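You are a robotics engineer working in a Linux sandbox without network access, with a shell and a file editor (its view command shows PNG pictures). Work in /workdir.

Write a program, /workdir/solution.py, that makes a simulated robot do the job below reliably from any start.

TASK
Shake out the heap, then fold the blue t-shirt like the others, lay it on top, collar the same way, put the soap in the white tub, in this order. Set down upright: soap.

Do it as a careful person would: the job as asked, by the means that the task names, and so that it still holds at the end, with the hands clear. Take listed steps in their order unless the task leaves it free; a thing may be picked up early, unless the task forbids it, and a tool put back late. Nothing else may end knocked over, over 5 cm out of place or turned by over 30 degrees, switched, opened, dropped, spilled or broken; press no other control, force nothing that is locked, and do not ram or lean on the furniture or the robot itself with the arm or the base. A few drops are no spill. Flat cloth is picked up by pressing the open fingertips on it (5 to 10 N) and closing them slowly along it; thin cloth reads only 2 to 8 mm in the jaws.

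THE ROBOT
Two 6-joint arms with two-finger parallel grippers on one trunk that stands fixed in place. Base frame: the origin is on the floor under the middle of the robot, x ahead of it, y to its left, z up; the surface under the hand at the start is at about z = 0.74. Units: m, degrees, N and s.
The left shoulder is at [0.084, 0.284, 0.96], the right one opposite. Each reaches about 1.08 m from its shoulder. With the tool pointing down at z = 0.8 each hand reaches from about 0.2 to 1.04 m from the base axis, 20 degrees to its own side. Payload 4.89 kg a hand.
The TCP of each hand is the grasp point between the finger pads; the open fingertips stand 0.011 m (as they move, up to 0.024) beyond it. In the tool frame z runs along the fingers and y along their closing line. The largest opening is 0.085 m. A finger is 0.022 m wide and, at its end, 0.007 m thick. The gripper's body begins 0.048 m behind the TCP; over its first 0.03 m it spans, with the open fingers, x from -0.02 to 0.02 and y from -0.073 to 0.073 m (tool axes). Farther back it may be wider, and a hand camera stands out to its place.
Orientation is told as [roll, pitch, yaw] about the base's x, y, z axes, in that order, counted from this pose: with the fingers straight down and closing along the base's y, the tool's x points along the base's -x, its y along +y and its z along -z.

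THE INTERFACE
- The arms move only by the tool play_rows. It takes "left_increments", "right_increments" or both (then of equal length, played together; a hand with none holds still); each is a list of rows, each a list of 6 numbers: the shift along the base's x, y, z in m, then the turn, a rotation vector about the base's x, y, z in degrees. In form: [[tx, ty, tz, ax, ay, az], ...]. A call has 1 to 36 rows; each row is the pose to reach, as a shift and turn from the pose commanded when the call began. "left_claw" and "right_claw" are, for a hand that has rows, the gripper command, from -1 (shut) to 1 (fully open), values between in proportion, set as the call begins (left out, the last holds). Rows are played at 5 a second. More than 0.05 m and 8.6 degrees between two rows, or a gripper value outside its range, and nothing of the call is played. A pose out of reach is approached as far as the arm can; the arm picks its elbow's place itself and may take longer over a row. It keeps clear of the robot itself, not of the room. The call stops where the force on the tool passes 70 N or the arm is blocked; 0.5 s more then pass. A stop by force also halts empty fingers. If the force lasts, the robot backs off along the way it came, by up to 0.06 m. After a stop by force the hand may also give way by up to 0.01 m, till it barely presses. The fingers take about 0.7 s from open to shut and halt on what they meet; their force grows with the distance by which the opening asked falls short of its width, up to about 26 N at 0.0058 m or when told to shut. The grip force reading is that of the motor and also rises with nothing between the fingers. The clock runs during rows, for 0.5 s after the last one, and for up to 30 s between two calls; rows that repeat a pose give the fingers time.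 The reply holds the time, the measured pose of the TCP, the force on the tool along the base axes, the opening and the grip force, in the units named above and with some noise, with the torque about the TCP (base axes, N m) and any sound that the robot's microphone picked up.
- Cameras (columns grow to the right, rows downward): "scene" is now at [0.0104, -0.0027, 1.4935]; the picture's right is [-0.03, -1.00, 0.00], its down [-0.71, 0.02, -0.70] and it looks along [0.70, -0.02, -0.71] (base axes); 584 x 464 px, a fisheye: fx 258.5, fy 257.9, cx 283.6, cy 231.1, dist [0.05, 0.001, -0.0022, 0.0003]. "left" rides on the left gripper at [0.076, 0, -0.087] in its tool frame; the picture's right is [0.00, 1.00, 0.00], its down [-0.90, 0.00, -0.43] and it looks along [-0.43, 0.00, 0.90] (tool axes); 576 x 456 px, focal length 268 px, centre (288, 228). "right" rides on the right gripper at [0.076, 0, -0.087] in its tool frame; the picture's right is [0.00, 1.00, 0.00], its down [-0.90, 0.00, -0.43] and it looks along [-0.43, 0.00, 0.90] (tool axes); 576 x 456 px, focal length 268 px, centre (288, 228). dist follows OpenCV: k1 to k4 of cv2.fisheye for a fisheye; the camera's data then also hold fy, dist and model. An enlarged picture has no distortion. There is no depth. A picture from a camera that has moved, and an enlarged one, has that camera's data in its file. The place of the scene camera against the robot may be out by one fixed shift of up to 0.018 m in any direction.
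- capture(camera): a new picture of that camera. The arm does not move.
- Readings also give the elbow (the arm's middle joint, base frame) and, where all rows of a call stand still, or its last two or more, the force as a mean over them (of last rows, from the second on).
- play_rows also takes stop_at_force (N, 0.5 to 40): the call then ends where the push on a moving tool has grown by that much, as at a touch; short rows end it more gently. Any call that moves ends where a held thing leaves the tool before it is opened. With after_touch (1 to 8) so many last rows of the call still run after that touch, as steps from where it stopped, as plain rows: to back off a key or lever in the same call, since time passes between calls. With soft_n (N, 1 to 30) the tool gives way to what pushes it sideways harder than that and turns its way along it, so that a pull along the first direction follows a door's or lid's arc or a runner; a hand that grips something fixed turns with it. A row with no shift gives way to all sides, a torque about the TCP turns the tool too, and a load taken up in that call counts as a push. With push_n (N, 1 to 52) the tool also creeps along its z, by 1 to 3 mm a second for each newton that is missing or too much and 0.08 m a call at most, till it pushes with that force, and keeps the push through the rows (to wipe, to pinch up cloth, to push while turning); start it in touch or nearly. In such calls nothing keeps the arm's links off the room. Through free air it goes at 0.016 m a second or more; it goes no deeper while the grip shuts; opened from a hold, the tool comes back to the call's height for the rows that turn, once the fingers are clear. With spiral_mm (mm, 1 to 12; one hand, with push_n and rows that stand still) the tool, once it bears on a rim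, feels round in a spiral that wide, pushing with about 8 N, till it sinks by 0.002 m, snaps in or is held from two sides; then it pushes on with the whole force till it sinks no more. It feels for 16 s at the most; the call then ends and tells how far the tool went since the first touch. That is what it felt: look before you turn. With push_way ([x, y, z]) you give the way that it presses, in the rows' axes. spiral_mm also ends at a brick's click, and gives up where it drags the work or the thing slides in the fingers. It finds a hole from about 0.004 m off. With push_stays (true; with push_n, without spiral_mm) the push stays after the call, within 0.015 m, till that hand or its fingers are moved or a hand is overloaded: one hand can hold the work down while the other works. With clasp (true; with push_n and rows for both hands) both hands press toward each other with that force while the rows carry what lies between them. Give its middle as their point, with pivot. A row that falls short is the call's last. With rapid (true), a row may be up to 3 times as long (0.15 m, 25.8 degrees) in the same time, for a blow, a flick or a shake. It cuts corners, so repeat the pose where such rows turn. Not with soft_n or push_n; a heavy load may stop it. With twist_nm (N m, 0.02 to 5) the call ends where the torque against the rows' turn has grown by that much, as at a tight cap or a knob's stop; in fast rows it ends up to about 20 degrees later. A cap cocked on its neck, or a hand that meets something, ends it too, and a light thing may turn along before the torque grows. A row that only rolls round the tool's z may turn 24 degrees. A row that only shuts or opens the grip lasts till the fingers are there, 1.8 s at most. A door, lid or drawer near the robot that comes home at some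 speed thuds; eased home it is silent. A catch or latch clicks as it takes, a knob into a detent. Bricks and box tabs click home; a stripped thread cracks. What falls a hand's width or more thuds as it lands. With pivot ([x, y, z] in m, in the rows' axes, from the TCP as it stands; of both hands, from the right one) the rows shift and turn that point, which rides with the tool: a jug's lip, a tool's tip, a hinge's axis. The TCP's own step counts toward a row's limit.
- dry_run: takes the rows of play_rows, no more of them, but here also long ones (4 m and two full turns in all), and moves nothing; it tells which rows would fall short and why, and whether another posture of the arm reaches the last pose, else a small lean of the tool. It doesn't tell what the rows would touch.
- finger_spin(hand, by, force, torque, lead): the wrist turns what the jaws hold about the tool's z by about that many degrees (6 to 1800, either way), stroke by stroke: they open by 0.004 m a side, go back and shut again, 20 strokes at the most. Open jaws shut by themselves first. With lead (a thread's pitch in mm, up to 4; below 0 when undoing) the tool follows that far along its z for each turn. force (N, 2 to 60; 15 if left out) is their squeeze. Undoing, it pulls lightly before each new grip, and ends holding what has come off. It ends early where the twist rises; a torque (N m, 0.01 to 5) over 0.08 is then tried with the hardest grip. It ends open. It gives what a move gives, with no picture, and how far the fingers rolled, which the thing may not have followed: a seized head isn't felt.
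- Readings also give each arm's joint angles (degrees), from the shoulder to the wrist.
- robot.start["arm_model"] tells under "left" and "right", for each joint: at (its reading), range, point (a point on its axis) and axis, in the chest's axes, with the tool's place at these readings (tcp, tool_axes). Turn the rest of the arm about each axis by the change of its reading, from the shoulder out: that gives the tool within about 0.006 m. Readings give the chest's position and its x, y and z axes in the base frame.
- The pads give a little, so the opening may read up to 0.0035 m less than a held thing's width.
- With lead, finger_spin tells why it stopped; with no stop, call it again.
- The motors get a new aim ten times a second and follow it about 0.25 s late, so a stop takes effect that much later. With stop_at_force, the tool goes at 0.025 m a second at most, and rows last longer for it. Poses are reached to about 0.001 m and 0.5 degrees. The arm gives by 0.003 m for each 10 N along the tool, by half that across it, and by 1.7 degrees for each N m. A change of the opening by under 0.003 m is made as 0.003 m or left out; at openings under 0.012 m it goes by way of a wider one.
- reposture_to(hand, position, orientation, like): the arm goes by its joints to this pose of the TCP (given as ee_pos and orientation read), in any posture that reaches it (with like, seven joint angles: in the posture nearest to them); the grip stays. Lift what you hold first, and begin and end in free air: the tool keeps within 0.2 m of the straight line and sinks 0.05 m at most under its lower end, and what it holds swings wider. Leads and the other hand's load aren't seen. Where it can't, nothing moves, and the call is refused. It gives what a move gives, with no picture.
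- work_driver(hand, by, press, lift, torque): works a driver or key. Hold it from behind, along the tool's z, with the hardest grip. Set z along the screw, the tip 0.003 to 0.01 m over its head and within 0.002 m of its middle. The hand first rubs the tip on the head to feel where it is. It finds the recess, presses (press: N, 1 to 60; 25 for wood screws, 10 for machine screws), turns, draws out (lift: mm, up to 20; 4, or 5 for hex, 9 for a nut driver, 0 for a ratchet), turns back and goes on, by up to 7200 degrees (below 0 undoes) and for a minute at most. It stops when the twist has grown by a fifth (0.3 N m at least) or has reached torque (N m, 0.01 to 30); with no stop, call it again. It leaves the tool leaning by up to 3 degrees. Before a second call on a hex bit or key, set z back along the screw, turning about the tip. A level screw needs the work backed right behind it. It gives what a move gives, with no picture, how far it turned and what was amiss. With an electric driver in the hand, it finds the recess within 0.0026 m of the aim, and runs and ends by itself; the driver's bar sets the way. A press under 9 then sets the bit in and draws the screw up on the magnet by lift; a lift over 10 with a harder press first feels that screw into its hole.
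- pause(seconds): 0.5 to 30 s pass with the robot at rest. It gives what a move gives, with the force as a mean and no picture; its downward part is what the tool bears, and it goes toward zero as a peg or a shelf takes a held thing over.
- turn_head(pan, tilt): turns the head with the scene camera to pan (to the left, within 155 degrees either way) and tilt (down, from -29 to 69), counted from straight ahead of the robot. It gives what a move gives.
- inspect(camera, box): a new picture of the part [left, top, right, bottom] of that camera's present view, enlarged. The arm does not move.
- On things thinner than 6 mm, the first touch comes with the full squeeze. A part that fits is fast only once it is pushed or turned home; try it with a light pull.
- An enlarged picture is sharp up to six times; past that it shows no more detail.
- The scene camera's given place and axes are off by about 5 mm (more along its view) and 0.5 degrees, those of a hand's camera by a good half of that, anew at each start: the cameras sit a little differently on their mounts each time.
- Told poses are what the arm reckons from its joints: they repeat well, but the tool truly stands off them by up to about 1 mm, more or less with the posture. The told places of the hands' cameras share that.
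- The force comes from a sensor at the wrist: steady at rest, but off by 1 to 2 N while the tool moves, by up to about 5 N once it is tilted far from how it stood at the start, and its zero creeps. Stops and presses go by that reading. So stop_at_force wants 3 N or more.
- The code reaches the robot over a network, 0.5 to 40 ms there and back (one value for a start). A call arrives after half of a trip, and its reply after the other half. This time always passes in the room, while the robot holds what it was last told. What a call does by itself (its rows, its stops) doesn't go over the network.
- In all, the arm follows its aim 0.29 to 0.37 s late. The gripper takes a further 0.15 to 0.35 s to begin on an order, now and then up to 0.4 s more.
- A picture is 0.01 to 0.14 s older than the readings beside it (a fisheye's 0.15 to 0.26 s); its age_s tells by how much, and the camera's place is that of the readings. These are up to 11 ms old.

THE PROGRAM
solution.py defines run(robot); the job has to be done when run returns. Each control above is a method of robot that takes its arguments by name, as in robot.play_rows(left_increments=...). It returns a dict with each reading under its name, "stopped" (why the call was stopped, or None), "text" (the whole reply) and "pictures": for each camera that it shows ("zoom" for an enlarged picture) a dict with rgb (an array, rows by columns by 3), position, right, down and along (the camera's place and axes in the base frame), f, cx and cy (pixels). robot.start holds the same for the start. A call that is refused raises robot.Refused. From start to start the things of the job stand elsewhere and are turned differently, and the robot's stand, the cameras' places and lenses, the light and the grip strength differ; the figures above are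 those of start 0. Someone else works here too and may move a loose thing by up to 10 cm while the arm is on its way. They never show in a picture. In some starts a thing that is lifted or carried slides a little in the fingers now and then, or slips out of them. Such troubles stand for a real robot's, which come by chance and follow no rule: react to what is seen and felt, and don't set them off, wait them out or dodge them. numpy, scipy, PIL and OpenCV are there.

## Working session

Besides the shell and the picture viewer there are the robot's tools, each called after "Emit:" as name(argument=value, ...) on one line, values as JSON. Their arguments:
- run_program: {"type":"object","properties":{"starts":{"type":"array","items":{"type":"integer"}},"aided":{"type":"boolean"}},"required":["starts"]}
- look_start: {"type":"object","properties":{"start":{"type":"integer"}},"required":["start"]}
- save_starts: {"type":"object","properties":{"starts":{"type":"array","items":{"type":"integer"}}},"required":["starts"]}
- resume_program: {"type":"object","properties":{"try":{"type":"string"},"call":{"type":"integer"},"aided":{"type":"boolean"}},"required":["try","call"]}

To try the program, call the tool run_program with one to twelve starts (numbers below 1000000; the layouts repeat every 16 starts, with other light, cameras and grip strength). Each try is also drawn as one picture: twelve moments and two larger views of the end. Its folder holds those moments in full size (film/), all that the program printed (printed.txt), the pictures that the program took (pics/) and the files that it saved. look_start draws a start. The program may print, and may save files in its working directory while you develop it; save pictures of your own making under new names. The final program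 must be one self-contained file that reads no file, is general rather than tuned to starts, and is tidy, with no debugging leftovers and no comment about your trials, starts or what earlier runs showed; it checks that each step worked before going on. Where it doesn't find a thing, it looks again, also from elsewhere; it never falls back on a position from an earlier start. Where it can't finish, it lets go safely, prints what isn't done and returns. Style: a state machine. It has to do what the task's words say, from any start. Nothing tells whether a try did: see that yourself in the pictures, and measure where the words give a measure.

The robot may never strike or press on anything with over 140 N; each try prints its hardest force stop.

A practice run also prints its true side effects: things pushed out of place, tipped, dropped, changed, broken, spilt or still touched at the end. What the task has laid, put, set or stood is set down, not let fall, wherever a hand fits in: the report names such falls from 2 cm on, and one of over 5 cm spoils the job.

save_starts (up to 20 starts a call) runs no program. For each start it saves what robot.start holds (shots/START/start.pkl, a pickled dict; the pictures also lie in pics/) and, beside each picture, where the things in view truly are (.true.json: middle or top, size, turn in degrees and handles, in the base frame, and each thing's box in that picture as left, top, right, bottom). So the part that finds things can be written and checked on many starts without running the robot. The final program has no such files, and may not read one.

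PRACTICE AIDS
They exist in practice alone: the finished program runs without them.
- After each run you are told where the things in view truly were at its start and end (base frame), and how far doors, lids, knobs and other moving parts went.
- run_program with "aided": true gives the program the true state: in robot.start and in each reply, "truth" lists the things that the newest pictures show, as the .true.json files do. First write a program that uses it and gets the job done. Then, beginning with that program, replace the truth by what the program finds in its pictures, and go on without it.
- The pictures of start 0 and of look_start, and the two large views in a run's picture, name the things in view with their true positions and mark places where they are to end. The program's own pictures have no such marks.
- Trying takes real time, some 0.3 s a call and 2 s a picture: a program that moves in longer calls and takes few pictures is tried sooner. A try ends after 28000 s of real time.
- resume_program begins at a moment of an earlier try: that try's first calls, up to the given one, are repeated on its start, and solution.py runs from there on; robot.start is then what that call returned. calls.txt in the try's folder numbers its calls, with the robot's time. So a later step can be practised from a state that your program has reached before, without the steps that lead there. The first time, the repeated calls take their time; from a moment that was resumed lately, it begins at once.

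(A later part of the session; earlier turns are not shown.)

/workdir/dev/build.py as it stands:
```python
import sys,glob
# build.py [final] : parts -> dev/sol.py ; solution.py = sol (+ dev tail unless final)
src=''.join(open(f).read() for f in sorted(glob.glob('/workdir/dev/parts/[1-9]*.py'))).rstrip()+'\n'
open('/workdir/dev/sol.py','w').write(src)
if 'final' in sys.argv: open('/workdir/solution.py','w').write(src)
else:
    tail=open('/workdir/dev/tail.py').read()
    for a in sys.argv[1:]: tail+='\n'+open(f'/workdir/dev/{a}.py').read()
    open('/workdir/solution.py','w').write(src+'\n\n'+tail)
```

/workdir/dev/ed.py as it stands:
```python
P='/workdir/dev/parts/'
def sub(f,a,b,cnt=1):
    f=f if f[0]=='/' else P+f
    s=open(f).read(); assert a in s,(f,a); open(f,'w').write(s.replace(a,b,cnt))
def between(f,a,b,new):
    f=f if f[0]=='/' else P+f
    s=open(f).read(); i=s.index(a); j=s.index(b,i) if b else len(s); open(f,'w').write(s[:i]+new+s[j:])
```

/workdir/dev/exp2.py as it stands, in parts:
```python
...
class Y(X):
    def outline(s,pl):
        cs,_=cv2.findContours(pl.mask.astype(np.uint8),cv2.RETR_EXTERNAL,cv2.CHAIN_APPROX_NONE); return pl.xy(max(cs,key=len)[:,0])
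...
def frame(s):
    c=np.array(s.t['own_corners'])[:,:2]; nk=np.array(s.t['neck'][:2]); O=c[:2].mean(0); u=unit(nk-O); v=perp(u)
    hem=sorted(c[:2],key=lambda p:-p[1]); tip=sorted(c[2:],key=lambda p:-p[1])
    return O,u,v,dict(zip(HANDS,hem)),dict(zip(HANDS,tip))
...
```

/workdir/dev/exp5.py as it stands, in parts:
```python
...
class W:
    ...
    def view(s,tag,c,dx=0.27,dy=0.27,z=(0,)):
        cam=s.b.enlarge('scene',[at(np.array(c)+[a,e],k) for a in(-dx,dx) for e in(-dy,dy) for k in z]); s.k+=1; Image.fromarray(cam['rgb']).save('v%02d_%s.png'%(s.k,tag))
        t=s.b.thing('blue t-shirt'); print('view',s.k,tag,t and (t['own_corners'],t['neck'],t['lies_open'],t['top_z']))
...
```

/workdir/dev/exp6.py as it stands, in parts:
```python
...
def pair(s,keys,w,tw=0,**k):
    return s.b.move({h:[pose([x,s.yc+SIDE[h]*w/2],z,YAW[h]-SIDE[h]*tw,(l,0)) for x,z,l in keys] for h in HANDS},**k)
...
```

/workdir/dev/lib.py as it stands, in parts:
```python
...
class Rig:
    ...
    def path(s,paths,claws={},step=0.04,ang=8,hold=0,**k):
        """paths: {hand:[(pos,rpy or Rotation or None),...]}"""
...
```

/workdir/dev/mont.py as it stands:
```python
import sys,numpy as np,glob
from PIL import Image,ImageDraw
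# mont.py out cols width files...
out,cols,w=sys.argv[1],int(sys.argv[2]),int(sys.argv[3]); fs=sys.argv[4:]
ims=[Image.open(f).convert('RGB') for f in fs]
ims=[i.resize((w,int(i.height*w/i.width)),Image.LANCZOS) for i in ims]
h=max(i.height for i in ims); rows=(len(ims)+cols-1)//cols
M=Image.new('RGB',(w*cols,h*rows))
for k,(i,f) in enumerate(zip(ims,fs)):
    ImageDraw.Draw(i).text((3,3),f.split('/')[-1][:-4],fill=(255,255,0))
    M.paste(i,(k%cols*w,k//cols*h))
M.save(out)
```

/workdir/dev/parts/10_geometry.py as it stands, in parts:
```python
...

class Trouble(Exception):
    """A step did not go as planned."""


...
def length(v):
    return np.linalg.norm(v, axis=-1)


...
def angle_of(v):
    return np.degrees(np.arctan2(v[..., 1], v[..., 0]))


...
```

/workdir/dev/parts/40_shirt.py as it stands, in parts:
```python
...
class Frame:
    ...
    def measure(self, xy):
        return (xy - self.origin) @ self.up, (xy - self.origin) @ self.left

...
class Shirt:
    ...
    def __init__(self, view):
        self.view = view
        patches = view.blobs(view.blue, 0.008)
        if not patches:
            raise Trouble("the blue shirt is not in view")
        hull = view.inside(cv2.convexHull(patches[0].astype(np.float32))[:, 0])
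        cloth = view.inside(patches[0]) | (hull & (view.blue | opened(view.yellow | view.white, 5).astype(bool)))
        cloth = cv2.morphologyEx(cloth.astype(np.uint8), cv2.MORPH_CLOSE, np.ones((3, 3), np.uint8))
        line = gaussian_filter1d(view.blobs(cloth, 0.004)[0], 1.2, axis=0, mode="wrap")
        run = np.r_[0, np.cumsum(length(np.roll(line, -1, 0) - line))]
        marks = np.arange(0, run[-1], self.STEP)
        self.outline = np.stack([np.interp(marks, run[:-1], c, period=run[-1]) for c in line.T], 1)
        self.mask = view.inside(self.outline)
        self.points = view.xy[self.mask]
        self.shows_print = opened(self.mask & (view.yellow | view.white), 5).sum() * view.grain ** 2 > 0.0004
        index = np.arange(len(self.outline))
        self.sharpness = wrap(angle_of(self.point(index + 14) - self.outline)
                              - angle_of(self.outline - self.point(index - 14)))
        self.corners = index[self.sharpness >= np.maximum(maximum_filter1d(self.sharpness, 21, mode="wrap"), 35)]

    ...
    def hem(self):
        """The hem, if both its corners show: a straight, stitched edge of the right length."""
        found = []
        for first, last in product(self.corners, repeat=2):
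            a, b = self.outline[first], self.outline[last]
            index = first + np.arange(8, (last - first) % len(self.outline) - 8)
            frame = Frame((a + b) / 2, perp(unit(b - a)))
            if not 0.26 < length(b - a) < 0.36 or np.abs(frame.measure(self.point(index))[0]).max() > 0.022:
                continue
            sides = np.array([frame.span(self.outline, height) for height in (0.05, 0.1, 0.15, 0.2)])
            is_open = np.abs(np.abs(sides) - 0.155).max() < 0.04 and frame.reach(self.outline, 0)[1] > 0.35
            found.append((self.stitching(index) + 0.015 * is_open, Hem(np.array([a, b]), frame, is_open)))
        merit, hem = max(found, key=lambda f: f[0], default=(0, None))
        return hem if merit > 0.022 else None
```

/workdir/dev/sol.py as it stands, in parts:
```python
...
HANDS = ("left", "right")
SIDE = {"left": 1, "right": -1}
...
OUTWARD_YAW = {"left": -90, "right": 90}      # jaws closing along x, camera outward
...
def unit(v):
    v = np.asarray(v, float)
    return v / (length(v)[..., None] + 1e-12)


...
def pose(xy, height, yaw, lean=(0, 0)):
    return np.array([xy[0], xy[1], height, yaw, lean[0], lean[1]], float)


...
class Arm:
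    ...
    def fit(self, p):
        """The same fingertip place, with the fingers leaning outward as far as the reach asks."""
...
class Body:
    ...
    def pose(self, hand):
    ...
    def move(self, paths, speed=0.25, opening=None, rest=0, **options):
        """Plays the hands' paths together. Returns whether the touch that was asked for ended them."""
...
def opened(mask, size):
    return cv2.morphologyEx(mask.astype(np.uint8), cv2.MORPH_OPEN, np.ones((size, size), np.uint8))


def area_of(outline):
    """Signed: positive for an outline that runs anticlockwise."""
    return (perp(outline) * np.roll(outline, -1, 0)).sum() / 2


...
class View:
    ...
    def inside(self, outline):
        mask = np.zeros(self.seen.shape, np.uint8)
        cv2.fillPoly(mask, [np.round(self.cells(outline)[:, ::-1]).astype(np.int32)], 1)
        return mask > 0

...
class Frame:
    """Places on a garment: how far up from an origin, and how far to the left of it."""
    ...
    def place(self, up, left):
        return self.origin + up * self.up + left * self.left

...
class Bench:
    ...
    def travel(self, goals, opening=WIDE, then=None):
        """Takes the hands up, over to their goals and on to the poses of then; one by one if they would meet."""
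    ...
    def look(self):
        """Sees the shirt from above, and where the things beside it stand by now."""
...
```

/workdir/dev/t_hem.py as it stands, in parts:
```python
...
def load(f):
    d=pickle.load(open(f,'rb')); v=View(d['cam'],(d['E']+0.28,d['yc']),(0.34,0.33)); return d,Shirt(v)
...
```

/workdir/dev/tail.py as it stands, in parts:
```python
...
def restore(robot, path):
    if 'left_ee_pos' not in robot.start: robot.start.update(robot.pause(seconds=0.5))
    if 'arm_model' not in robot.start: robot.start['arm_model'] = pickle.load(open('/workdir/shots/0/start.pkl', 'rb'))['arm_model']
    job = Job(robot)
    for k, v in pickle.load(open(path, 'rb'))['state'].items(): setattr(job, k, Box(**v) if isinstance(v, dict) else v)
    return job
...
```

View /workdir/dev/v/m.png

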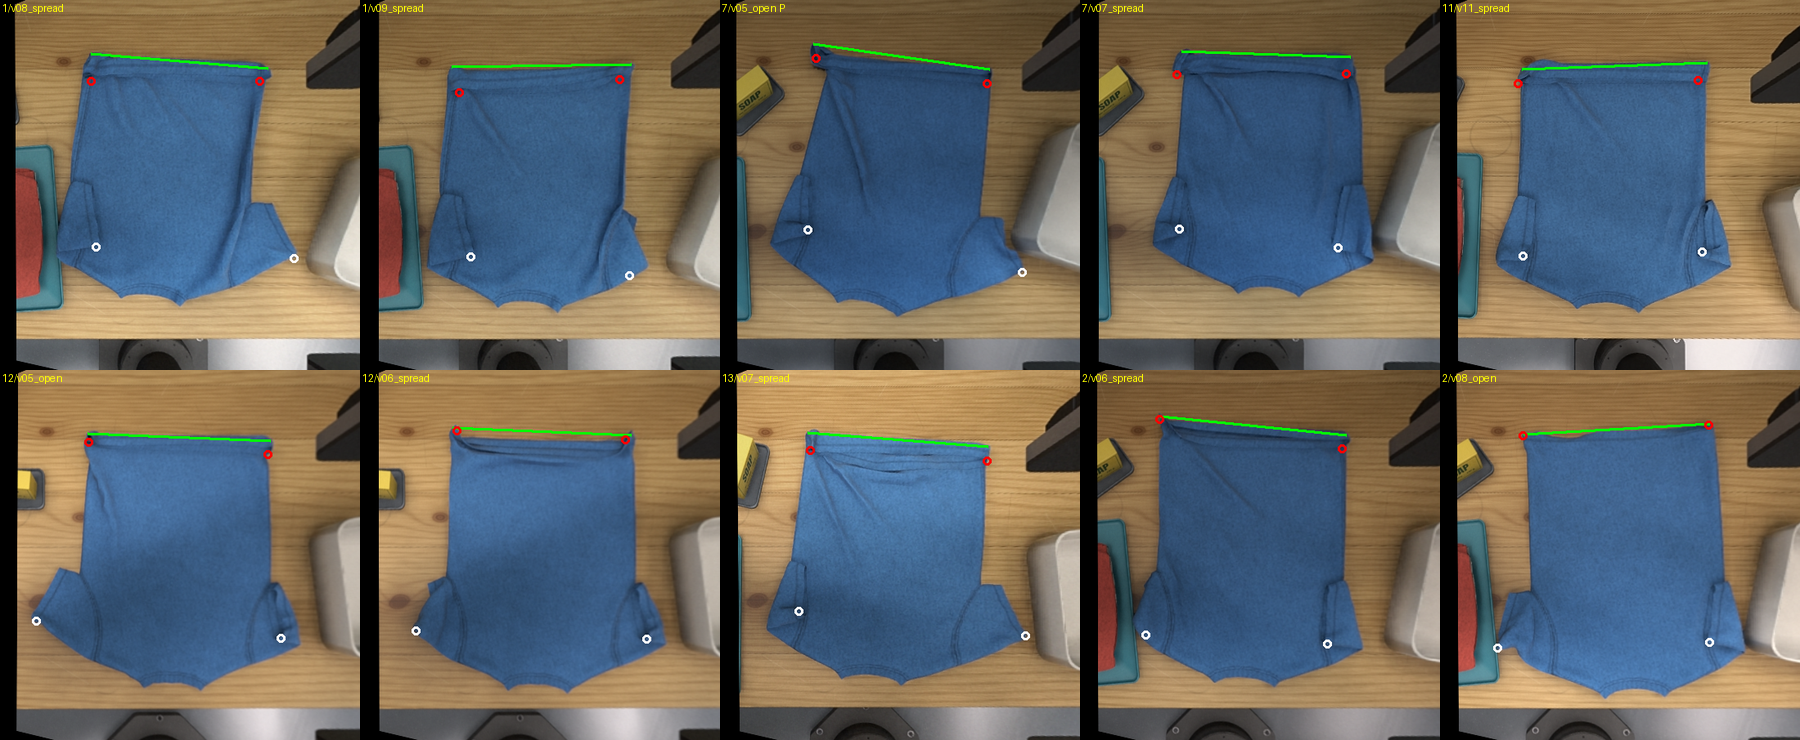

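```bash
cd /workdir && for s in 1 4 7 11 12 13 2 9; do echo -n "$s: "; python3 - <<EOF
import pickle,glob
o=[]
for f in sorted(glob.glob('/workdir/runs/020_start$s/v*.pkl')):
    d=pickle.load(open(f,'rb')); t=d['truth']; o.append('%s/%.0f'%(t['lies_open'],(t['top_z']-0.74)*1000))
print('E%.2f lane %.2f'%(d['E'],d['yc']),o)
EOF
done; python3 -c "
import pickle;d=pickle.load(open('/workdir/runs/020_start12/v05_open.pkl','rb'));print(d['truth'])"; cat dev/dry2.py dev/fake2.py; grep PIC runs/020_start12/log.txt | cut -c1-30 | head -6;  grep PIC runs/020_start7/log.txt | cut -c1-30 | head -8
```

```text
1: E0.35 lane 0.08 ['0.17/128', '0.33/66', '0.55/51', '0.69/38', '0.92/29', '0.42/31', '0.92/34', '0.82/36', '0.79/30', '0.8/43', '0.79/47']
4: E0.50 lane 0.01 ['0.17/128', '0.38/60', '0.4/44', '0.33/38', '0.37/57', '0.37/36', '0.4/38', '0.38/46', '0.73/74', '0.74/32', '0.63/47']
7: E0.35 lane 0.13 ['0.17/128', '0.43/55', '0.7/38', '0.59/42', '0.84/49', '0.84/39', '0.79/34', '0.79/36', '0.8/35', '0.78/45', '0.76/35']
11: E0.34 lane 0.22 ['0.17/128', '0.37/50', '0.62/45', '0.22/76', '0.41/37', '0.44/38', '0.67/45', '0.64/46', '0.87/24', '0.93/26', '0.84/31']
12: E0.50 lane 0.10 ['0.17/128', '0.36/55', '0.72/44', '0.62/56', '0.9/37', '0.87/38', '0.87/30', '0.76/30', '0.86/30', '0.88/38', '0.88/38']
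13: E0.44 lane 0.04 ['0.17/128', '0.38/50', '0.72/32', '0.88/44', '0.77/29', '0.88/53', '0.88/34', '0.84/30', '0.82/33', '0.82/35', '0.81/38']
2: E0.45 lane 0.01 ['0.17/128', '0.37/48', '0.22/88', '0.31/70', '0.94/34', '0.87/32', '0.91/28', '0.93/27', '0.9/26', '0.78/32', '0.92/39']
9: E0.45 lane 0.08 ['0.17/128', '0.36/55', '0.4/66', '0.82/48', '0.82/48', '0.77/40', '0.73/52', '0.7/46', '0.62/52', '0.82/34', '0.71/40']
{'name': 'blue t-shirt', 'centre': [0.767, 0.104, 0.744], 'corners': [[0.658, 0.358, 0.751], [0.61, -0.117, 0.745], [0.982, -0.073, 0.754], [0.986, 0.27, 0.747]], 'top_z': 0.777, 'own_corners': [[0.987, 0.263, 0.777], [0.964, -0.066, 0.759], [0.627, -0.09, 0.761], [0.658, 0.358, 0.751]], 'lies_open': 0.9, 'neck': [0.544, 0.11, 0.742]}
import sys,os,pickle,time,importlib.util,glob
import numpy as np
sys.path.insert(0,'/workdir/dev'); os.makedirs('/tmp/t_start4',exist_ok=True); os.chdir('/tmp/t_start4')
from fake2 import Fake
spec=importlib.util.spec_from_file_location('m','/workdir/solution.py'); m=importlib.util.module_from_spec(spec); sys.modules['m']=m; spec.loader.exec_module(m)
_r=m.Body.rows
def rows(s,paths,speed):
    r=_r(s,paths,speed)
    for k,h in enumerate(paths):
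        sl=min(s.arms[h].slack(p) for p in r[:,k])
        if sl<0: print('!!! out of reach',h,sl)
    return r
m.Body.rows=rows
def job_for(n,pic=None):
    f=Fake(n,pic); j=m.Job(f)
    v=m.View(f.start['pictures']['scene'],(0.75,0.05),(0.45,0.8),grain=0.003)
    j.pile,j.tub=v.find_pile(),v.find_tub(); j.pile=m.turned_to(j.pile,0)
    j.edge=round((j.pile.centre[0]-0.18)/0.05)*0.05
    j.soap=v.find_soap(j.edge,0.01) or m.replace(m.SOAP,centre=np.array([j.edge+0.42,0.4])); j.choose_lane()
    return j
if __name__=='__main__':
    for f in sys.argv[1:]:
        d=pickle.load(open('/workdir/runs/'+f,'rb')); n=int(f.split('start')[1].split('/')[0])
        j=job_for(n,d['cam']); print('=====',f,j.edge,d['E'])
        for mv in ([["draw"]] if "draw" in f else [["open"]]):
            j.moves=list(mv); t=time.time()
            try: st=j.examine(); st()
            except m.Trouble as e: print('TROUBLE',e)
            print('cpu',time.time()-t)
"kinematic stand-in for the robot: checks row limits and reach, no physics"
import pickle, numpy as np
from scipy.spatial.transform import Rotation
HANDS=('left','right')
class Fake:
    class Refused(Exception): pass
    def __init__(s,n=4,pic=None):
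        s.start=pickle.load(open(f'/workdir/shots/{n}/start.pkl','rb')); s.st={k:v for k,v in s.start.items() if k.startswith(('left_','right_','time'))}
        s.pic=pic; s.t=0
    def reply(s,**k): return dict(s.st,text='',stopped=None,time_s=s.t,**k)
    def play_rows(s,**k):
        lim=3 if k.get('rapid') else 1
        for h in HANDS:
            rows=k.get(h+'_increments')
            if not rows: continue
            assert len(rows)<=36
            p0=np.array(s.st[h+'_ee_pos']); r0=Rotation.from_euler('xyz',s.st[h+'_orientation'],degrees=True); lp,lr=p0,r0
            for r in rows:
                p=p0+r[:3]; R=Rotation.from_rotvec(r[3:],degrees=True)*r0
                assert np.linalg.norm(p-lp)<=0.05*lim and np.degrees((R*lr.inv()).magnitude())<=8.6*lim,('row too long',h,np.linalg.norm(p-lp),np.degrees((R*lr.inv()).magnitude()))
                lp,lr=p,R
            s.st[h+'_ee_pos']=lp.round(4).tolist(); s.st[h+'_orientation']=lr.as_euler('xyz',degrees=True).round(1).tolist(); n=len(rows)
            if h+'_claw' in k: s.st[h+'_opening']=max(0.003,(k[h+'_claw']+1)/2*0.085)
        s.t+=n/5+0.5
        return s.reply()
    def pause(s,seconds): return s.reply()
    def turn_head(s,**k): return s.reply()
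    def capture(s,camera): return dict(text='',pictures={camera:s.pic if s.pic and camera=='left' else s.start['pictures'][camera]})
    def inspect(s,camera,box): return dict(text='',pictures={'zoom':s.pic or s.start['pictures'][camera]})
PIC v01_heap call 10 ([[0.684,
PIC v02_draw call 21 ([[0.801,
PIC v03_open call 33 ([[1.017,
PIC v04_open call 45 ([[0.56, 
PIC v05_open call 57 ([[0.987,
PIC v06_spread call 69 ([[1.00
PIC v01_heap call 10 ([[0.534,
PIC v02_draw call 21 ([[0.645,
PIC v03_open call 33 ([[0.85, 
PIC v04_open call 45 ([[0.407,
PIC v05_open call 57 ([[0.862,
PIC v06_spread call 69 ([[0.90
PIC v07_spread call 81 ([[0.83
PIC v08_spread call 93 ([[0.81
```

```bash
cd /workdir && python3 - <<'EOF'
import sys; sys.path.insert(0,'dev')
from ed import *
# print only counts inside the blue outline or as a notch well inside the hull; white next to the tub is left out
sub('40_shirt.py','''        cloth = view.inside(patches[0]) | (hull & (view.blue | opened(view.yellow | view.white, 5).astype(bool)))
''','''        _, patch = cv2.connectedComponents(opened(view.yellow | view.white, 5))
        printed = (patch > 0) & (np.bincount(patch.ravel(), hull.ravel()) > 0.6 * np.bincount(patch.ravel()))[patch]
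        cloth = view.inside(patches[0]) | (hull & (view.blue | printed))
''')
sub('40_shirt.py','''opened(self.mask & (view.yellow | view.white), 5).sum() * view.grain ** 2 > 0.0004''','''(self.mask & printed).sum() * view.grain ** 2 > 0.0004''')
sub('40_shirt.py','''        return hem if merit > 0.022 else None
''','''        return hem if merit > 0.022 else None

    def neck(self, frame):
        """The point between the two tips of the collar, which lies at the upper end of the frame; or None."""
        top = frame.measure(self.outline)[0].max()
        tips = [p for p in self.outline[self.corners] if frame.measure(p)[0] > top - 0.035]
        pairs = [(a, b) for a, b in product(tips, repeat=2) if abs(length(a - b) - NECK_WIDTH) < 0.025]
        return np.mean(max(pairs, key=lambda pair: frame.measure(pair[0] + pair[1])[0]), 0) if pairs else None
''')
sub('10_geometry.py','''

class Trouble''','''
SHIRT_LENGTH, BODY_WIDTH, NECK_WIDTH = 0.477, 0.314, 0.116


class Trouble''')
EOF
python3 dev/build.py && cat > dev/t_flat.py <<'EOF'
from t_hem import *
for f in sys.argv[1:]:
    d,s=load(f); h=s.hem()
    if not (h and h.is_open): continue
    n=s.neck(h.frame); t=d['truth']
    print(f[-24:-4],'P' if s.shows_print else ' ','dir %.0f'%angle_of(h.frame.up),'neck',n is not None and (np.round(h.frame.measure(n),3),np.round(n-t['neck'][:2],3)),'area %.3f'%area_of(s.outline),t['lies_open'],'%.2f'%(area_of(s.outline)/t['lies_open']*100), 'stitch %.3f'%0)
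EOF
cd dev && python3 t_flat.py ../runs/020_start*/v*.pkl
```

```text
/020_start1/v04_open   dir 25 neck False area 0.124 0.69 18.02 stitch 0.000
20_start1/v05_spread P dir -101 neck False area 0.167 0.92 18.15 stitch 0.000
/020_start1/v07_open P dir 97 neck (array([0.458, 0.018]), array([0.001, 0.014])) area 0.165 0.92 17.91 stitch 0.000
20_start1/v08_spread   dir 175 neck (array([ 0.441, -0.018]), array([-0.005,  0.011])) area 0.149 0.82 18.18 stitch 0.000
20_start1/v09_spread   dir -179 neck (array([ 0.443, -0.033]), array([-0.008,  0.009])) area 0.144 0.79 18.24 stitch 0.000
20_start1/v10_spread   dir 179 neck (array([ 0.448, -0.031]), array([-0.007,  0.008])) area 0.146 0.8 18.28 stitch 0.000
20_start1/v11_spread   dir 178 neck (array([ 0.445, -0.013]), array([-0.008,  0.008])) area 0.144 0.79 18.19 stitch 0.000
020_start11/v09_open P dir 177 neck (array([0.464, 0.039]), array([-0.018, -0.001])) area 0.158 0.87 18.12 stitch 0.000
0_start11/v10_spread P dir -97 neck (array([ 0.469, -0.008]), array([-0.007, -0.012])) area 0.170 0.93 18.29 stitch 0.000
0_start11/v11_spread   dir -178 neck (array([ 0.443, -0.028]), array([-0.016,  0.001])) area 0.153 0.84 18.22 stitch 0.000
020_start12/v05_open   dir 178 neck (array([0.457, 0.006]), array([-0.006, -0.002])) area 0.162 0.9 17.97 stitch 0.000
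0_start12/v06_spread   dir 178 neck (array([0.473, 0.011]), array([-0.008, -0.001])) area 0.158 0.87 18.13 stitch 0.000
020_start12/v08_open P dir -0 neck False area 0.137 0.76 17.98 stitch 0.000
0_start12/v09_spread   dir 179 neck (array([0.44 , 0.002]), array([-0.006, -0.001])) area 0.157 0.86 18.27 stitch 0.000
0_start12/v10_spread   dir -179 neck (array([0.456, 0.02 ]), array([-0.009, -0.   ])) area 0.160 0.88 18.23 stitch 0.000
0_start12/v11_spread   dir -179 neck (array([ 0.457, -0.012]), array([-0.011,  0.001])) area 0.159 0.88 18.07 stitch 0.000
020_start13/v05_open   dir -4 neck False area 0.136 0.77 17.67 stitch 0.000
0_start13/v06_spread P dir 97 neck False area 0.157 0.88 17.79 stitch 0.000
0_start13/v07_spread   dir 176 neck (array([ 0.443, -0.014]), array([-0.014,  0.005])) area 0.156 0.88 17.69 stitch 0.000
0_start13/v08_spread   dir 179 neck (array([ 0.437, -0.013]), array([-0.015,  0.005])) area 0.151 0.84 17.98 stitch 0.000
0_start13/v09_spread   dir 180 neck (array([ 0.437, -0.009]), array([-0.017,  0.004])) area 0.147 0.82 17.89 stitch 0.000
0_start13/v10_spread   dir -179 neck (array([ 0.433, -0.021]), array([-0.016,  0.003])) area 0.146 0.82 17.79 stitch 0.000
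0_start13/v11_spread   dir 180 neck (array([ 0.43 , -0.014]), array([-0.015,  0.002])) area 0.143 0.81 17.64 stitch 0.000
/020_start2/v05_open P dir -99 neck (array([ 0.477, -0.006]), array([-0.   , -0.013])) area 0.172 0.94 18.30 stitch 0.000
20_start2/v06_spread   dir 174 neck (array([0.47, 0.03]), array([-0.008,  0.001])) area 0.159 0.87 18.29 stitch 0.000
/020_start2/v08_open   dir -177 neck (array([0.489, 0.005]), array([-0.012,  0.   ])) area 0.171 0.93 18.36 stitch 0.000
/020_start2/v10_open P dir -3 neck False area 0.141 0.78 18.06 stitch 0.000
/020_start4/v10_open   dir 27 neck False area 0.133 0.74 17.98 stitch 0.000
/020_start7/v05_open   dir 172 neck (array([0.465, 0.004]), array([-0.011,  0.007])) area 0.153 0.84 18.24 stitch 0.000
20_start7/v06_spread P dir -99 neck (array([0.441, 0.016]), array([ 0.008, -0.006])) area 0.156 0.84 18.53 stitch 0.000
20_start7/v07_spread   dir 178 neck (array([0.437, 0.02 ]), array([-0.011,  0.005])) area 0.145 0.79 18.32 stitch 0.000
20_start7/v08_spread   dir 179 neck (array([0.44 , 0.028]), array([-0.012,  0.005])) area 0.146 0.79 18.51 stitch 0.000
20_start7/v09_spread   dir 179 neck (array([0.439, 0.039]), array([-0.013,  0.004])) area 0.147 0.8 18.38 stitch 0.000
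/020_start7/v11_open P dir -2 neck False area 0.138 0.76 18.12 stitch 0.000
/020_start9/v06_open P dir 178 neck False area 0.139 0.77 18.10 stitch 0.000
/020_start9/v10_open P dir 174 neck (array([0.436, 0.015]), array([-0.009,  0.004])) area 0.148 0.82 17.99 stitch 0.000
```

```bash
cd /workdir && cat > dev/x1.py <<'EOF'
def axis(s):
    sh = s.shirt = s.look(); hem = sh.hem(); n = sh.neck(hem.frame)
    f = Frame(n, unit(hem.frame.origin - n)); print('length', length(hem.frame.origin - n), 'area', area_of(sh.outline) / 0.181)
    return f, length(hem.frame.origin - n)
def stroke(s, lines, h, yaws, opening=0.0, speed=0.1):
    arms = s.body.arms
    s.travel({k: arms[k].fit(pose(a, 0.06, yaws[k])) for k, (a, b) in lines.items()}, opening, then={k: pose(a, h, yaws[k]) for k, (a, b) in lines.items()})
    s.body.move({k: [pose(b, h, yaws[k]), pose(b, 0.06, yaws[k])] for k, (a, b) in lines.items()}, [speed, 0.25])
def main(robot):
    s = restore(robot, '/workdir/runs/020_start7/v07_spread.pkl')
    f, L = axis(s)
    stroke(s, {h: (f.place(L - 0.07, SIDE[h] * 0.115), f.place(L + 0.05, SIDE[h] * 0.135)) for h in HANDS}, 0.007, {h: 0 for h in HANDS}, 0.02)
    f, L = axis(s)
    stroke(s, {h: (f.place(0.14, SIDE[h] * 0.1), f.place(0.15, SIDE[h] * 0.215)) for h in HANDS}, 0.007, OUTWARD_YAW, 0.02)
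    f, L = axis(s)
EOF
python3 dev/build.py x1
```

```text
(no output)
```

Emit:
resume_program(try="020_start7", call=81, aided=true)

```text
start 7: the program ran to its end; ended at 181 s after 16 calls; force stops 0; side effects: none; picture: runs/021_start7/film.png
truly, at the start (base frame, m): blue t-shirt middle [0.615, 0.18, 0.775], its own corners (two of the hem, then the upper outer ends) [[0.534, 0.185, 0.742], [0.61, 0.203, 0.741], [0.632, 0.082, 0.741], [0.554, 0.253, 0.743]], the middle of its top edge [0.706, 0.127, 0.741], 17% lying open; soap middle [0.783, 0.413, 0.772], turned 127.0 degrees; wash tub top [0.576, -0.235, 0.744], turned -109.0 degrees; white tub middle [0.576, -0.235, 0.777], turned -109.0 degrees; folded red t-shirt middle [0.523, 0.544, 0.775], turned -87.0 degrees; folded white t-shirt middle [0.532, 0.549, 0.754], turned -88.0 degrees; t-shirt tray middle [0.527, 0.545, 0.746], turned -88.0 degrees; green shorts middle [0.527, 1.017, 0.777], its own corners (two of the hem, then the upper outer ends) [[0.475, 1.026, 0.745], [0.48, 0.909, 0.745], [0.588, 0.894, 0.747], [0.615, 1.044, 0.747]], the middle of its top edge [0.543, 0.939, 0.745], 18% lying open; red tub middle [0.526, 1.008, 0.777], turned -90.0 degrees
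truly, at the end (base frame, m): blue t-shirt middle [0.741, 0.152, 0.744], its own corners (two of the hem, then the upper outer ends) [[1.013, 0.269, 0.768], [0.946, -0.023, 0.756], [0.592, -0.037, 0.773], [0.681, 0.411, 0.751]], the middle of its top edge [0.526, 0.184, 0.742], 93% lying open; soap middle [0.783, 0.413, 0.772], turned 127.0 degrees; wash tub top [0.576, -0.235, 0.744], turned -109.0 degrees; white tub middle [0.576, -0.235, 0.777], turned -109.0 degrees
```

```bash
cd /workdir && cut -c1-170 runs/021_start7/log.txt; python3 dev/t_hem.py 500 runs/021_start7/v*.pkl
```

```text
  #1 t164 l(0.551 0.212 0.459|-90 0 0) F-0,0,0 o84.7 r(0.572 -0.217 0.420|90 -0 -0) F-0,-0,0 o85.1
PIC v01_heap call 4 ([[0.833, 0.295, 0.76], [0.834, -0.016, 0.75], [0.514, 0.0, 0.75], [0.549, 0.291, 0.756]], [0.443, 0.122, 0.742], 0.79, 0.774)
  lane 0.143 hem ([[0.86, -0.02], [0.88, 0.28]], True) print False tub [ 0.572 -0.237] soap [0.784 0.417]
length 0.43830015915550524 area 0.8000105381085171
  #5 t168 l(0.798 0.245 0.008|0 -0 -0) F0,0,0 o20.5 r(0.802 0.016 0.007|-0 0 -0) F0,-0,0 o20.1
  #6 t171 l(0.918 0.266 0.059|0 0 -0) F0,0,-0 o20.5 r(0.921 -0.004 0.059|-0 9 5) F0,0,-0 o20.1
  #7 t173 l(0.549 0.212 0.460|-90 -0 -0) F-0,0,0 o85.1 r(0.572 -0.217 0.421|90 0 -0) F-1,0,-1 o85.1
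PIC v02_heap call 10 ([[1.013, 0.269, 0.769], [0.946, -0.022, 0.756], [0.575, 0.055, 0.75], [0.653, 0.332, 0.756]], [0.525, 0.183, 0.742], 0.87, 0.776)
  lane 0.143 hem ([[0.96, -0.04], [0.97, 0.29]], True) print False tub [ 0.572 -0.236] soap [0.784 0.417]
length 0.45717451433046563 area 0.8467971801520789
  #11 t177 l(0.667 0.270 0.008|-90 -0 0) F0,0,0 o20.5 r(0.637 0.072 0.007|90 -0 0) F-0,-0,0 o20.1
  #12 t179 l(0.692 0.381 0.060|-90 0 0) F-0,0,-0 o20.5 r(0.630 -0.044 0.060|90 0 -0) F0,1,-1 o20.1
  #13 t181 l(0.550 0.213 0.460|-90 -0 -0) F-0,0,-0 o85.1 r(0.572 -0.216 0.421|90 0 0) F0,0,-0 o85.1
PIC v03_heap call 16 ([[1.013, 0.269, 0.768], [0.946, -0.023, 0.756], [0.592, -0.037, 0.773], [0.681, 0.411, 0.751]], [0.526, 0.184, 0.742], 0.93, 0.776)
  lane 0.143 hem None print False tub [ 0.572 -0.237] soap [0.784 0.417]
Traceback (most recent call last):
  File "solution.py", line 968, in run
    try: main(robot)
         ~~~~^^^^^^^
  File "solution.py", line 986, in main
    f, L = axis(s)
           ~~~~^^^
  File "solution.py", line 973, in axis
    sh = s.shirt = s.look(); hem = sh.hem(); n = sh.neck(hem.frame)
                                                         ^^^^^^^^^
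AttributeError: 'NoneType' object has no attribute 'frame'
END real 741
```

View /workdir/dev/v/m.png

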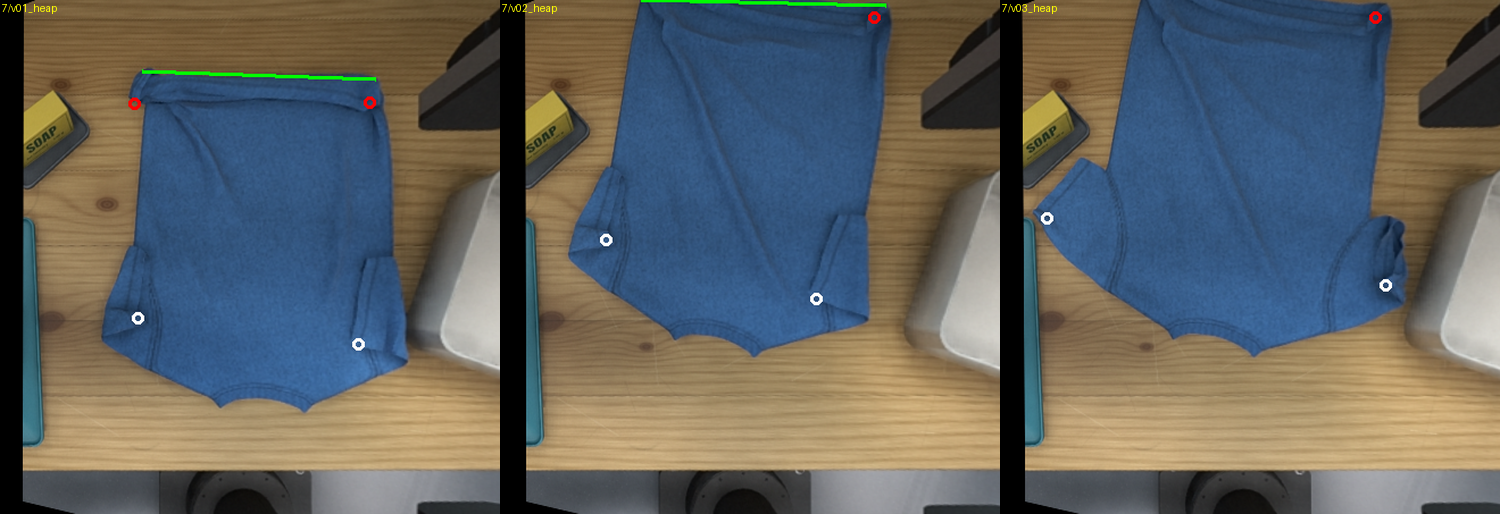

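```bash
cd /workdir && for r in runs/01[0-7]_start4; do echo "== $r $(ls $r | grep png | tr '\n' ' ')"; cat $r/log.txt $r/printed.txt 2>/dev/null | grep widths | sed 's/np.float64//g' | cut -c1-210; done; grep -n "def arc" -A14 dev/exp2.py; sed -n 1,60p dev/exp6.py | cut -c1-220
```

```text
== runs/010_start4 film.png v01_start.png v02_hang.png v03_flat.png v04_sleeve_left.png v05_sleeve_right.png v06_sleeves.png v07_hems.png v08_strip.png v09_half.png v10_packet.png v11_lifted.png v12_over.png v13_pile.png 
== runs/011_start4 film.png v01_start.png v02_side_left.png v03_side_left.png 
    print('widths',[(a,float(V[abs(U-a)<0.005].min().round(3)),float(V[abs(U-a)<0.005].max().round(3))) for a in us],U.min(),U.max(),s.t['top_z'])
== runs/012_start4 film.png v02_side_left.png v03_side_left.png v04_side_right.png v05_side_right.png v06_half.png v07_packet.png v08_lifted.png v09_turned.png v10_over.png v11_laid.png v12_end.png v99_pile.png 
widths [(0.02, -0.163, 0.071), (0.1, -0.168, 0.087), (0.2, -0.17, 0.098), (0.3, -0.231, 0.098), (0.4, -0.198, 0.093)] -0.011246818684004664 0.47476823080853825 0.77
widths [(0.02, -0.091, 0.078), (0.1, -0.101, 0.088), (0.2, -0.106, 0.101), (0.3, -0.108, 0.101), (0.4, -0.11, 0.096)] -0.015215013904212836 0.47028511699550274 0.777
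widths [(0.02, -0.121, 0.096), (0.06, -0.121, 0.104), (0.1, -0.12, 0.105), (0.15, -0.12, 0.108), (0.2, -0.121, 0.107)] -0.008002831549192456 0.2205197009753021 0.783
== runs/013_start4 film.png v01_low.png v02_lifted.png v03_over.png v04_laying.png v05_laid.png v06_end.png v99_pile.png 
== runs/014_start4 film.png v01_low.png v02_lifted.png v03_lifted.png v04_over.png v05_laying.png v06_laid.png v07_end.png v99_pile.png 
== runs/015_start4 film.png v02_static.png v03_A.png v04_B.png v05_C.png 
== runs/016_start4 film.png v02_hang.png v03_static35.png v04_fling35_30.png v05_fling70_30.png v06_fling35_0.png v07_fling0_0.png v08_end.png 
20:    def arc(s,h,a,b,height,lean=0,end=0.012,yaw=None):
21-        d=unit(np.r_[b-a,0]); ax=np.cross(d,UP); out=[]
22-        for t in np.linspace(0,1,7)[1:]:
23-            f=(1-np.cos(np.pi*t))/2; f=0.5*f+0.5*t
24-            y=s.yaw[h] if yaw is None else s.yaw[h]+(yaw-s.yaw[h])*t
25-            out.append(s.b.pose(h,at(a+(b-a)*f,height*np.sin(np.pi*t)+end*t),y,lean=turn(ax,-lean*t)))
26-        return out
27-    def up(s,h,z=0.08): return (s.b.tcp(h)+UP*z,s.b.rot(h))
28-def relay(s,pl):
29-    b=s.b; E=s.E; nk=np.array(s.t['neck'][:2]); edge=s.outline(pl); pts=s.points(pl); sh={}
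30-    for h in HANDS:
31-        e=edge[(edge[:,1]-nk[1])*SIDE[h]>0]; e=e[np.abs(np.linalg.norm(e-nk,axis=1)-0.115).argmin()]
32-        sh[h]=e+0.012*unit(pts[np.linalg.norm(pts-e,axis=1)<0.03].mean(0)-e)
33-    s.grab({h:(sh[h],YAW[h]) for h in HANDS}); w=np.linalg.norm(sh['left']-sh['right'])
34-    b.move({h:[s.up(h)] for h in HANDS})
from exp5 import *
def pair(s,keys,w,tw=0,**k):
    return s.b.move({h:[pose([x,s.yc+SIDE[h]*w/2],z,YAW[h]-SIDE[h]*tw,(l,0)) for x,z,l in keys] for h in HANDS},**k)
def run(robot):
    quiet(); s=W(robot,0.5,0.045); b=s.b; E=s.E; pl=s.snap('start'); nk=np.array(s.t['neck'][:2]); sh={}
    for h in HANDS:
        e=pl.edge[(pl.edge[:,1]-nk[1])*SIDE[h]>0]; e=e[np.abs(np.linalg.norm(e-nk,axis=1)-0.1).argmin()]
        sh[h]=e+0.008*unit(pl.pts[np.linalg.norm(pl.pts-e,axis=1)<0.03].mean(0)-e)
    s.pinch({h:(sh[h],np.array([-1.0,0]),YAW[h]) for h in HANDS},w=0.03); w=np.linalg.norm(sh['left']-sh['right'])
    pair(s,[(E+0.4,0.12,25),(E+0.3,0.35,30),(E+0.2,0.52,60)],w-0.05,35,speed=0.35)
    pair(s,[(E+0.2,0.52,60)],w,35)
    pair(s,[(E+0.2,0.52,60)],w+0.05,35,stop_at_force=3); w=b.pose('left')[1]-b.pose('right')[1]-0.008; print('w',w)
    s.view('hang',(E+0.2,s.yc),0.02,0.25,(0.05,0.55))
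    C=(E+0.26,s.yc); end=[(E+0.10,0.07,40),(E+0.05,0.02,40)]
    pair(s,[(E+0.53,0.50,65),(E+0.53,0.45,62),(E+0.48,0.39,55)]+end,w,35,speed=0.25); s.view('static35',C)
    for tw,l in((35,30),(70,30),(35,0),(0,0)):
        keys=[(E+0.39,0.49,l),(E+0.26,0.43,l),(E+0.2,0.3,l),(E+0.16,0.16,l)]
        pair(s,[(E+0.1,0.3,l),(E-0.05,0.52,l)],w,tw,speed=0.4,hold=4)
        pair(s,keys+end,w,tw,speed=[0.75]*len(keys)+[0.25,0.2]); s.view('fling%d_%d'%(tw,l),C)
    b.still(HANDS,1,0.03); b.move({h:[b.pose(h)+[-0.03,0,0.01,0,0,0]] for h in HANDS}); s.look('end')
```

```bash
cd /workdir && python3 dev/mont.py dev/v/m.png 5 360 runs/012_start4/v0[3-9]*.png runs/012_start4/v1[012]*.png  runs/010_start4/v0[6-8]*.png runs/010_start4/v10*.png runs/010_start4/v13*.png
```

```text
(no output)
```

View /workdir/dev/v/m.png

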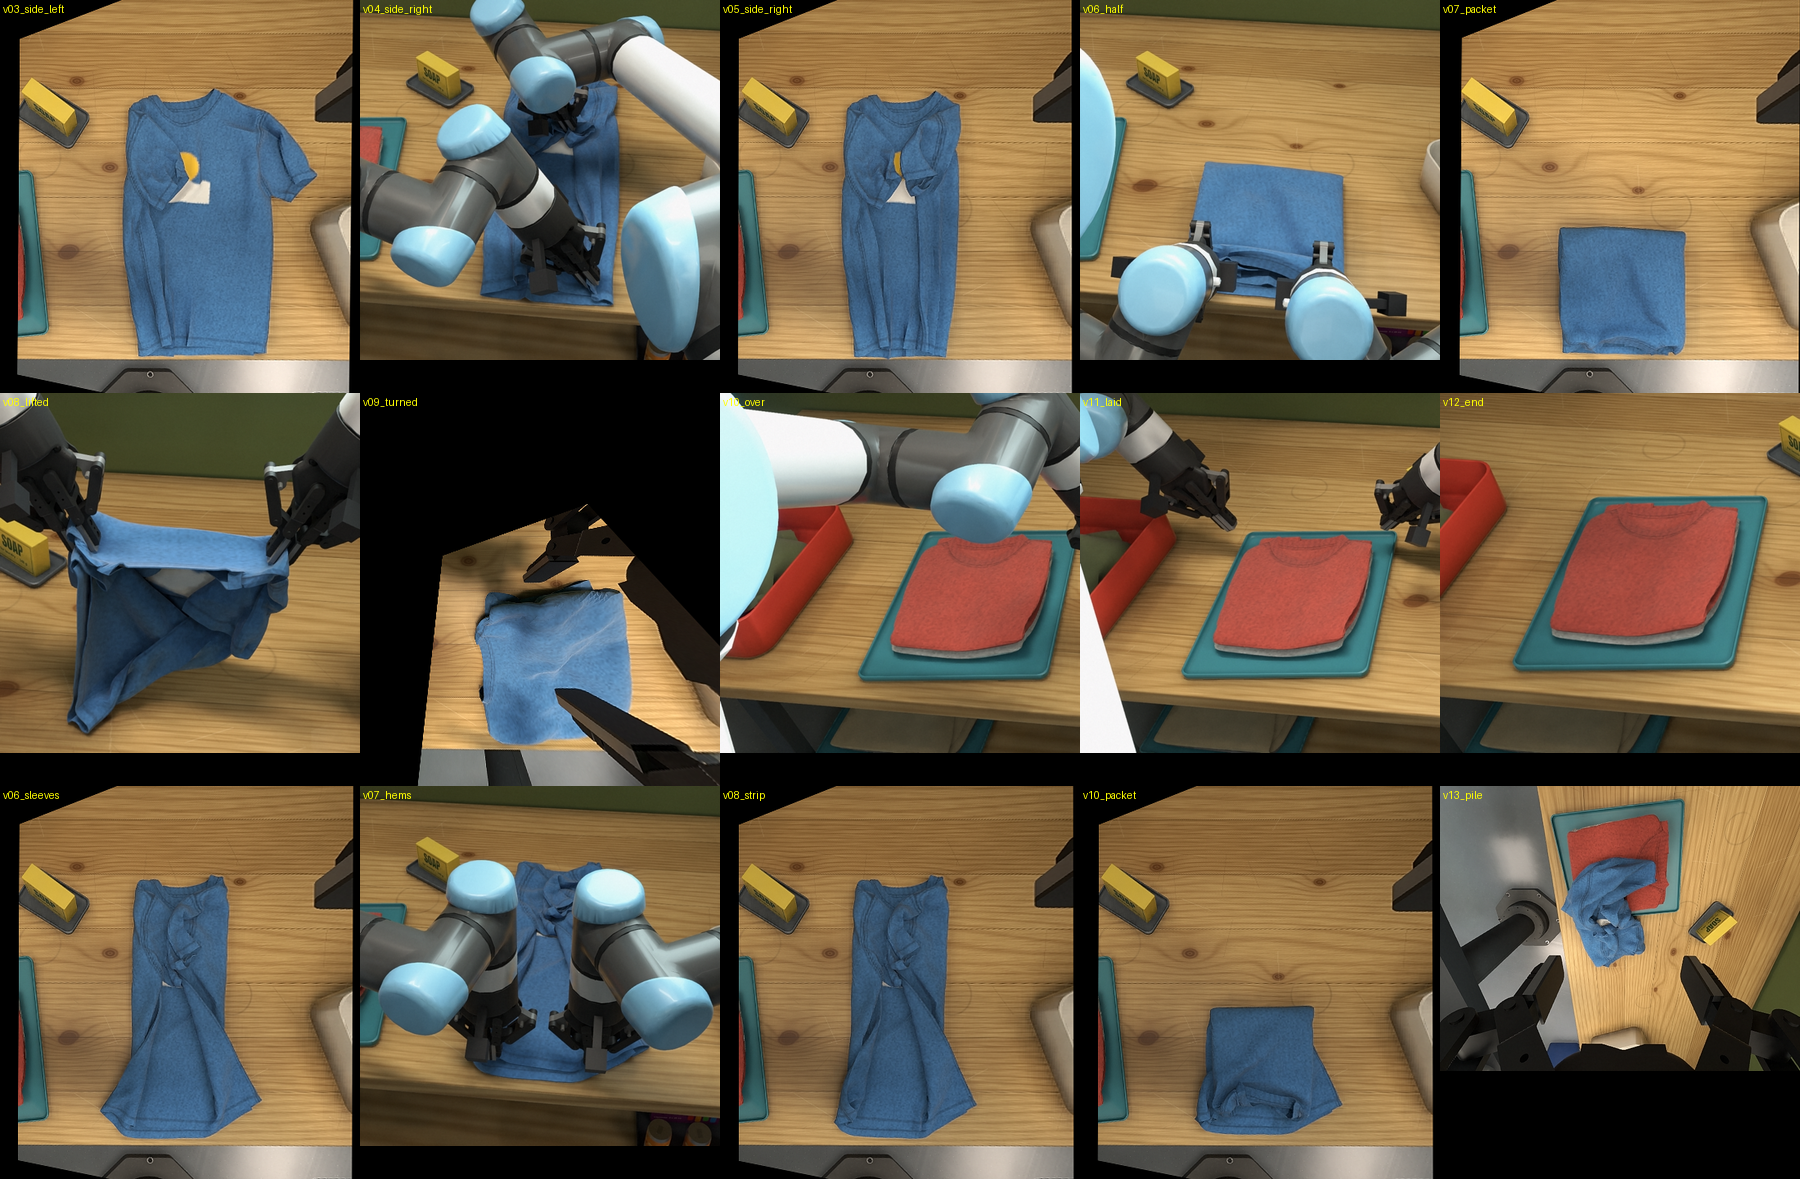

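```bash
cd /workdir && python3 -c "
from PIL import Image
a=Image.open('runs/012_start4/v07_packet.png');print(a.size); w,h=a.size
a=a.crop((int(w*.15),int(h*.52),int(w*.65),int(h*.95))).resize((640,600),Image.LANCZOS)
b=Image.open('runs/012_start4/v06_half.png');w,h=b.size; b=b.crop((int(w*.2),int(h*.4),int(w*.85),int(h*.95))).resize((700,600),Image.LANCZOS)
c=Image.open('runs/012_start4/v99_pile.png').resize((560,600))
m=Image.new('RGB',(1900,600)); m.paste(a,(0,0)); m.paste(b,(640,0)); m.paste(c,(1340,0)); m.save('dev/v/m.png')"; grep -h "PIC\|neck" runs/012_start4/log.txt | cut -c1-250 | head
```

```text
(440, 481)
{'name': 'blue t-shirt', 'centre': [0.695, 0.027, 0.758], 'corners': [[0.564, 0.143, 0.759], [0.585, -0.068, 0.751], [0.816, -0.031, 0.75], [0.792, 0.139, 0.742]], 'top_z': 0.797, 'own_corners': [[0.728, 0.143, 0.746], [0.786, 0.019, 0.741], [0.593, 
```

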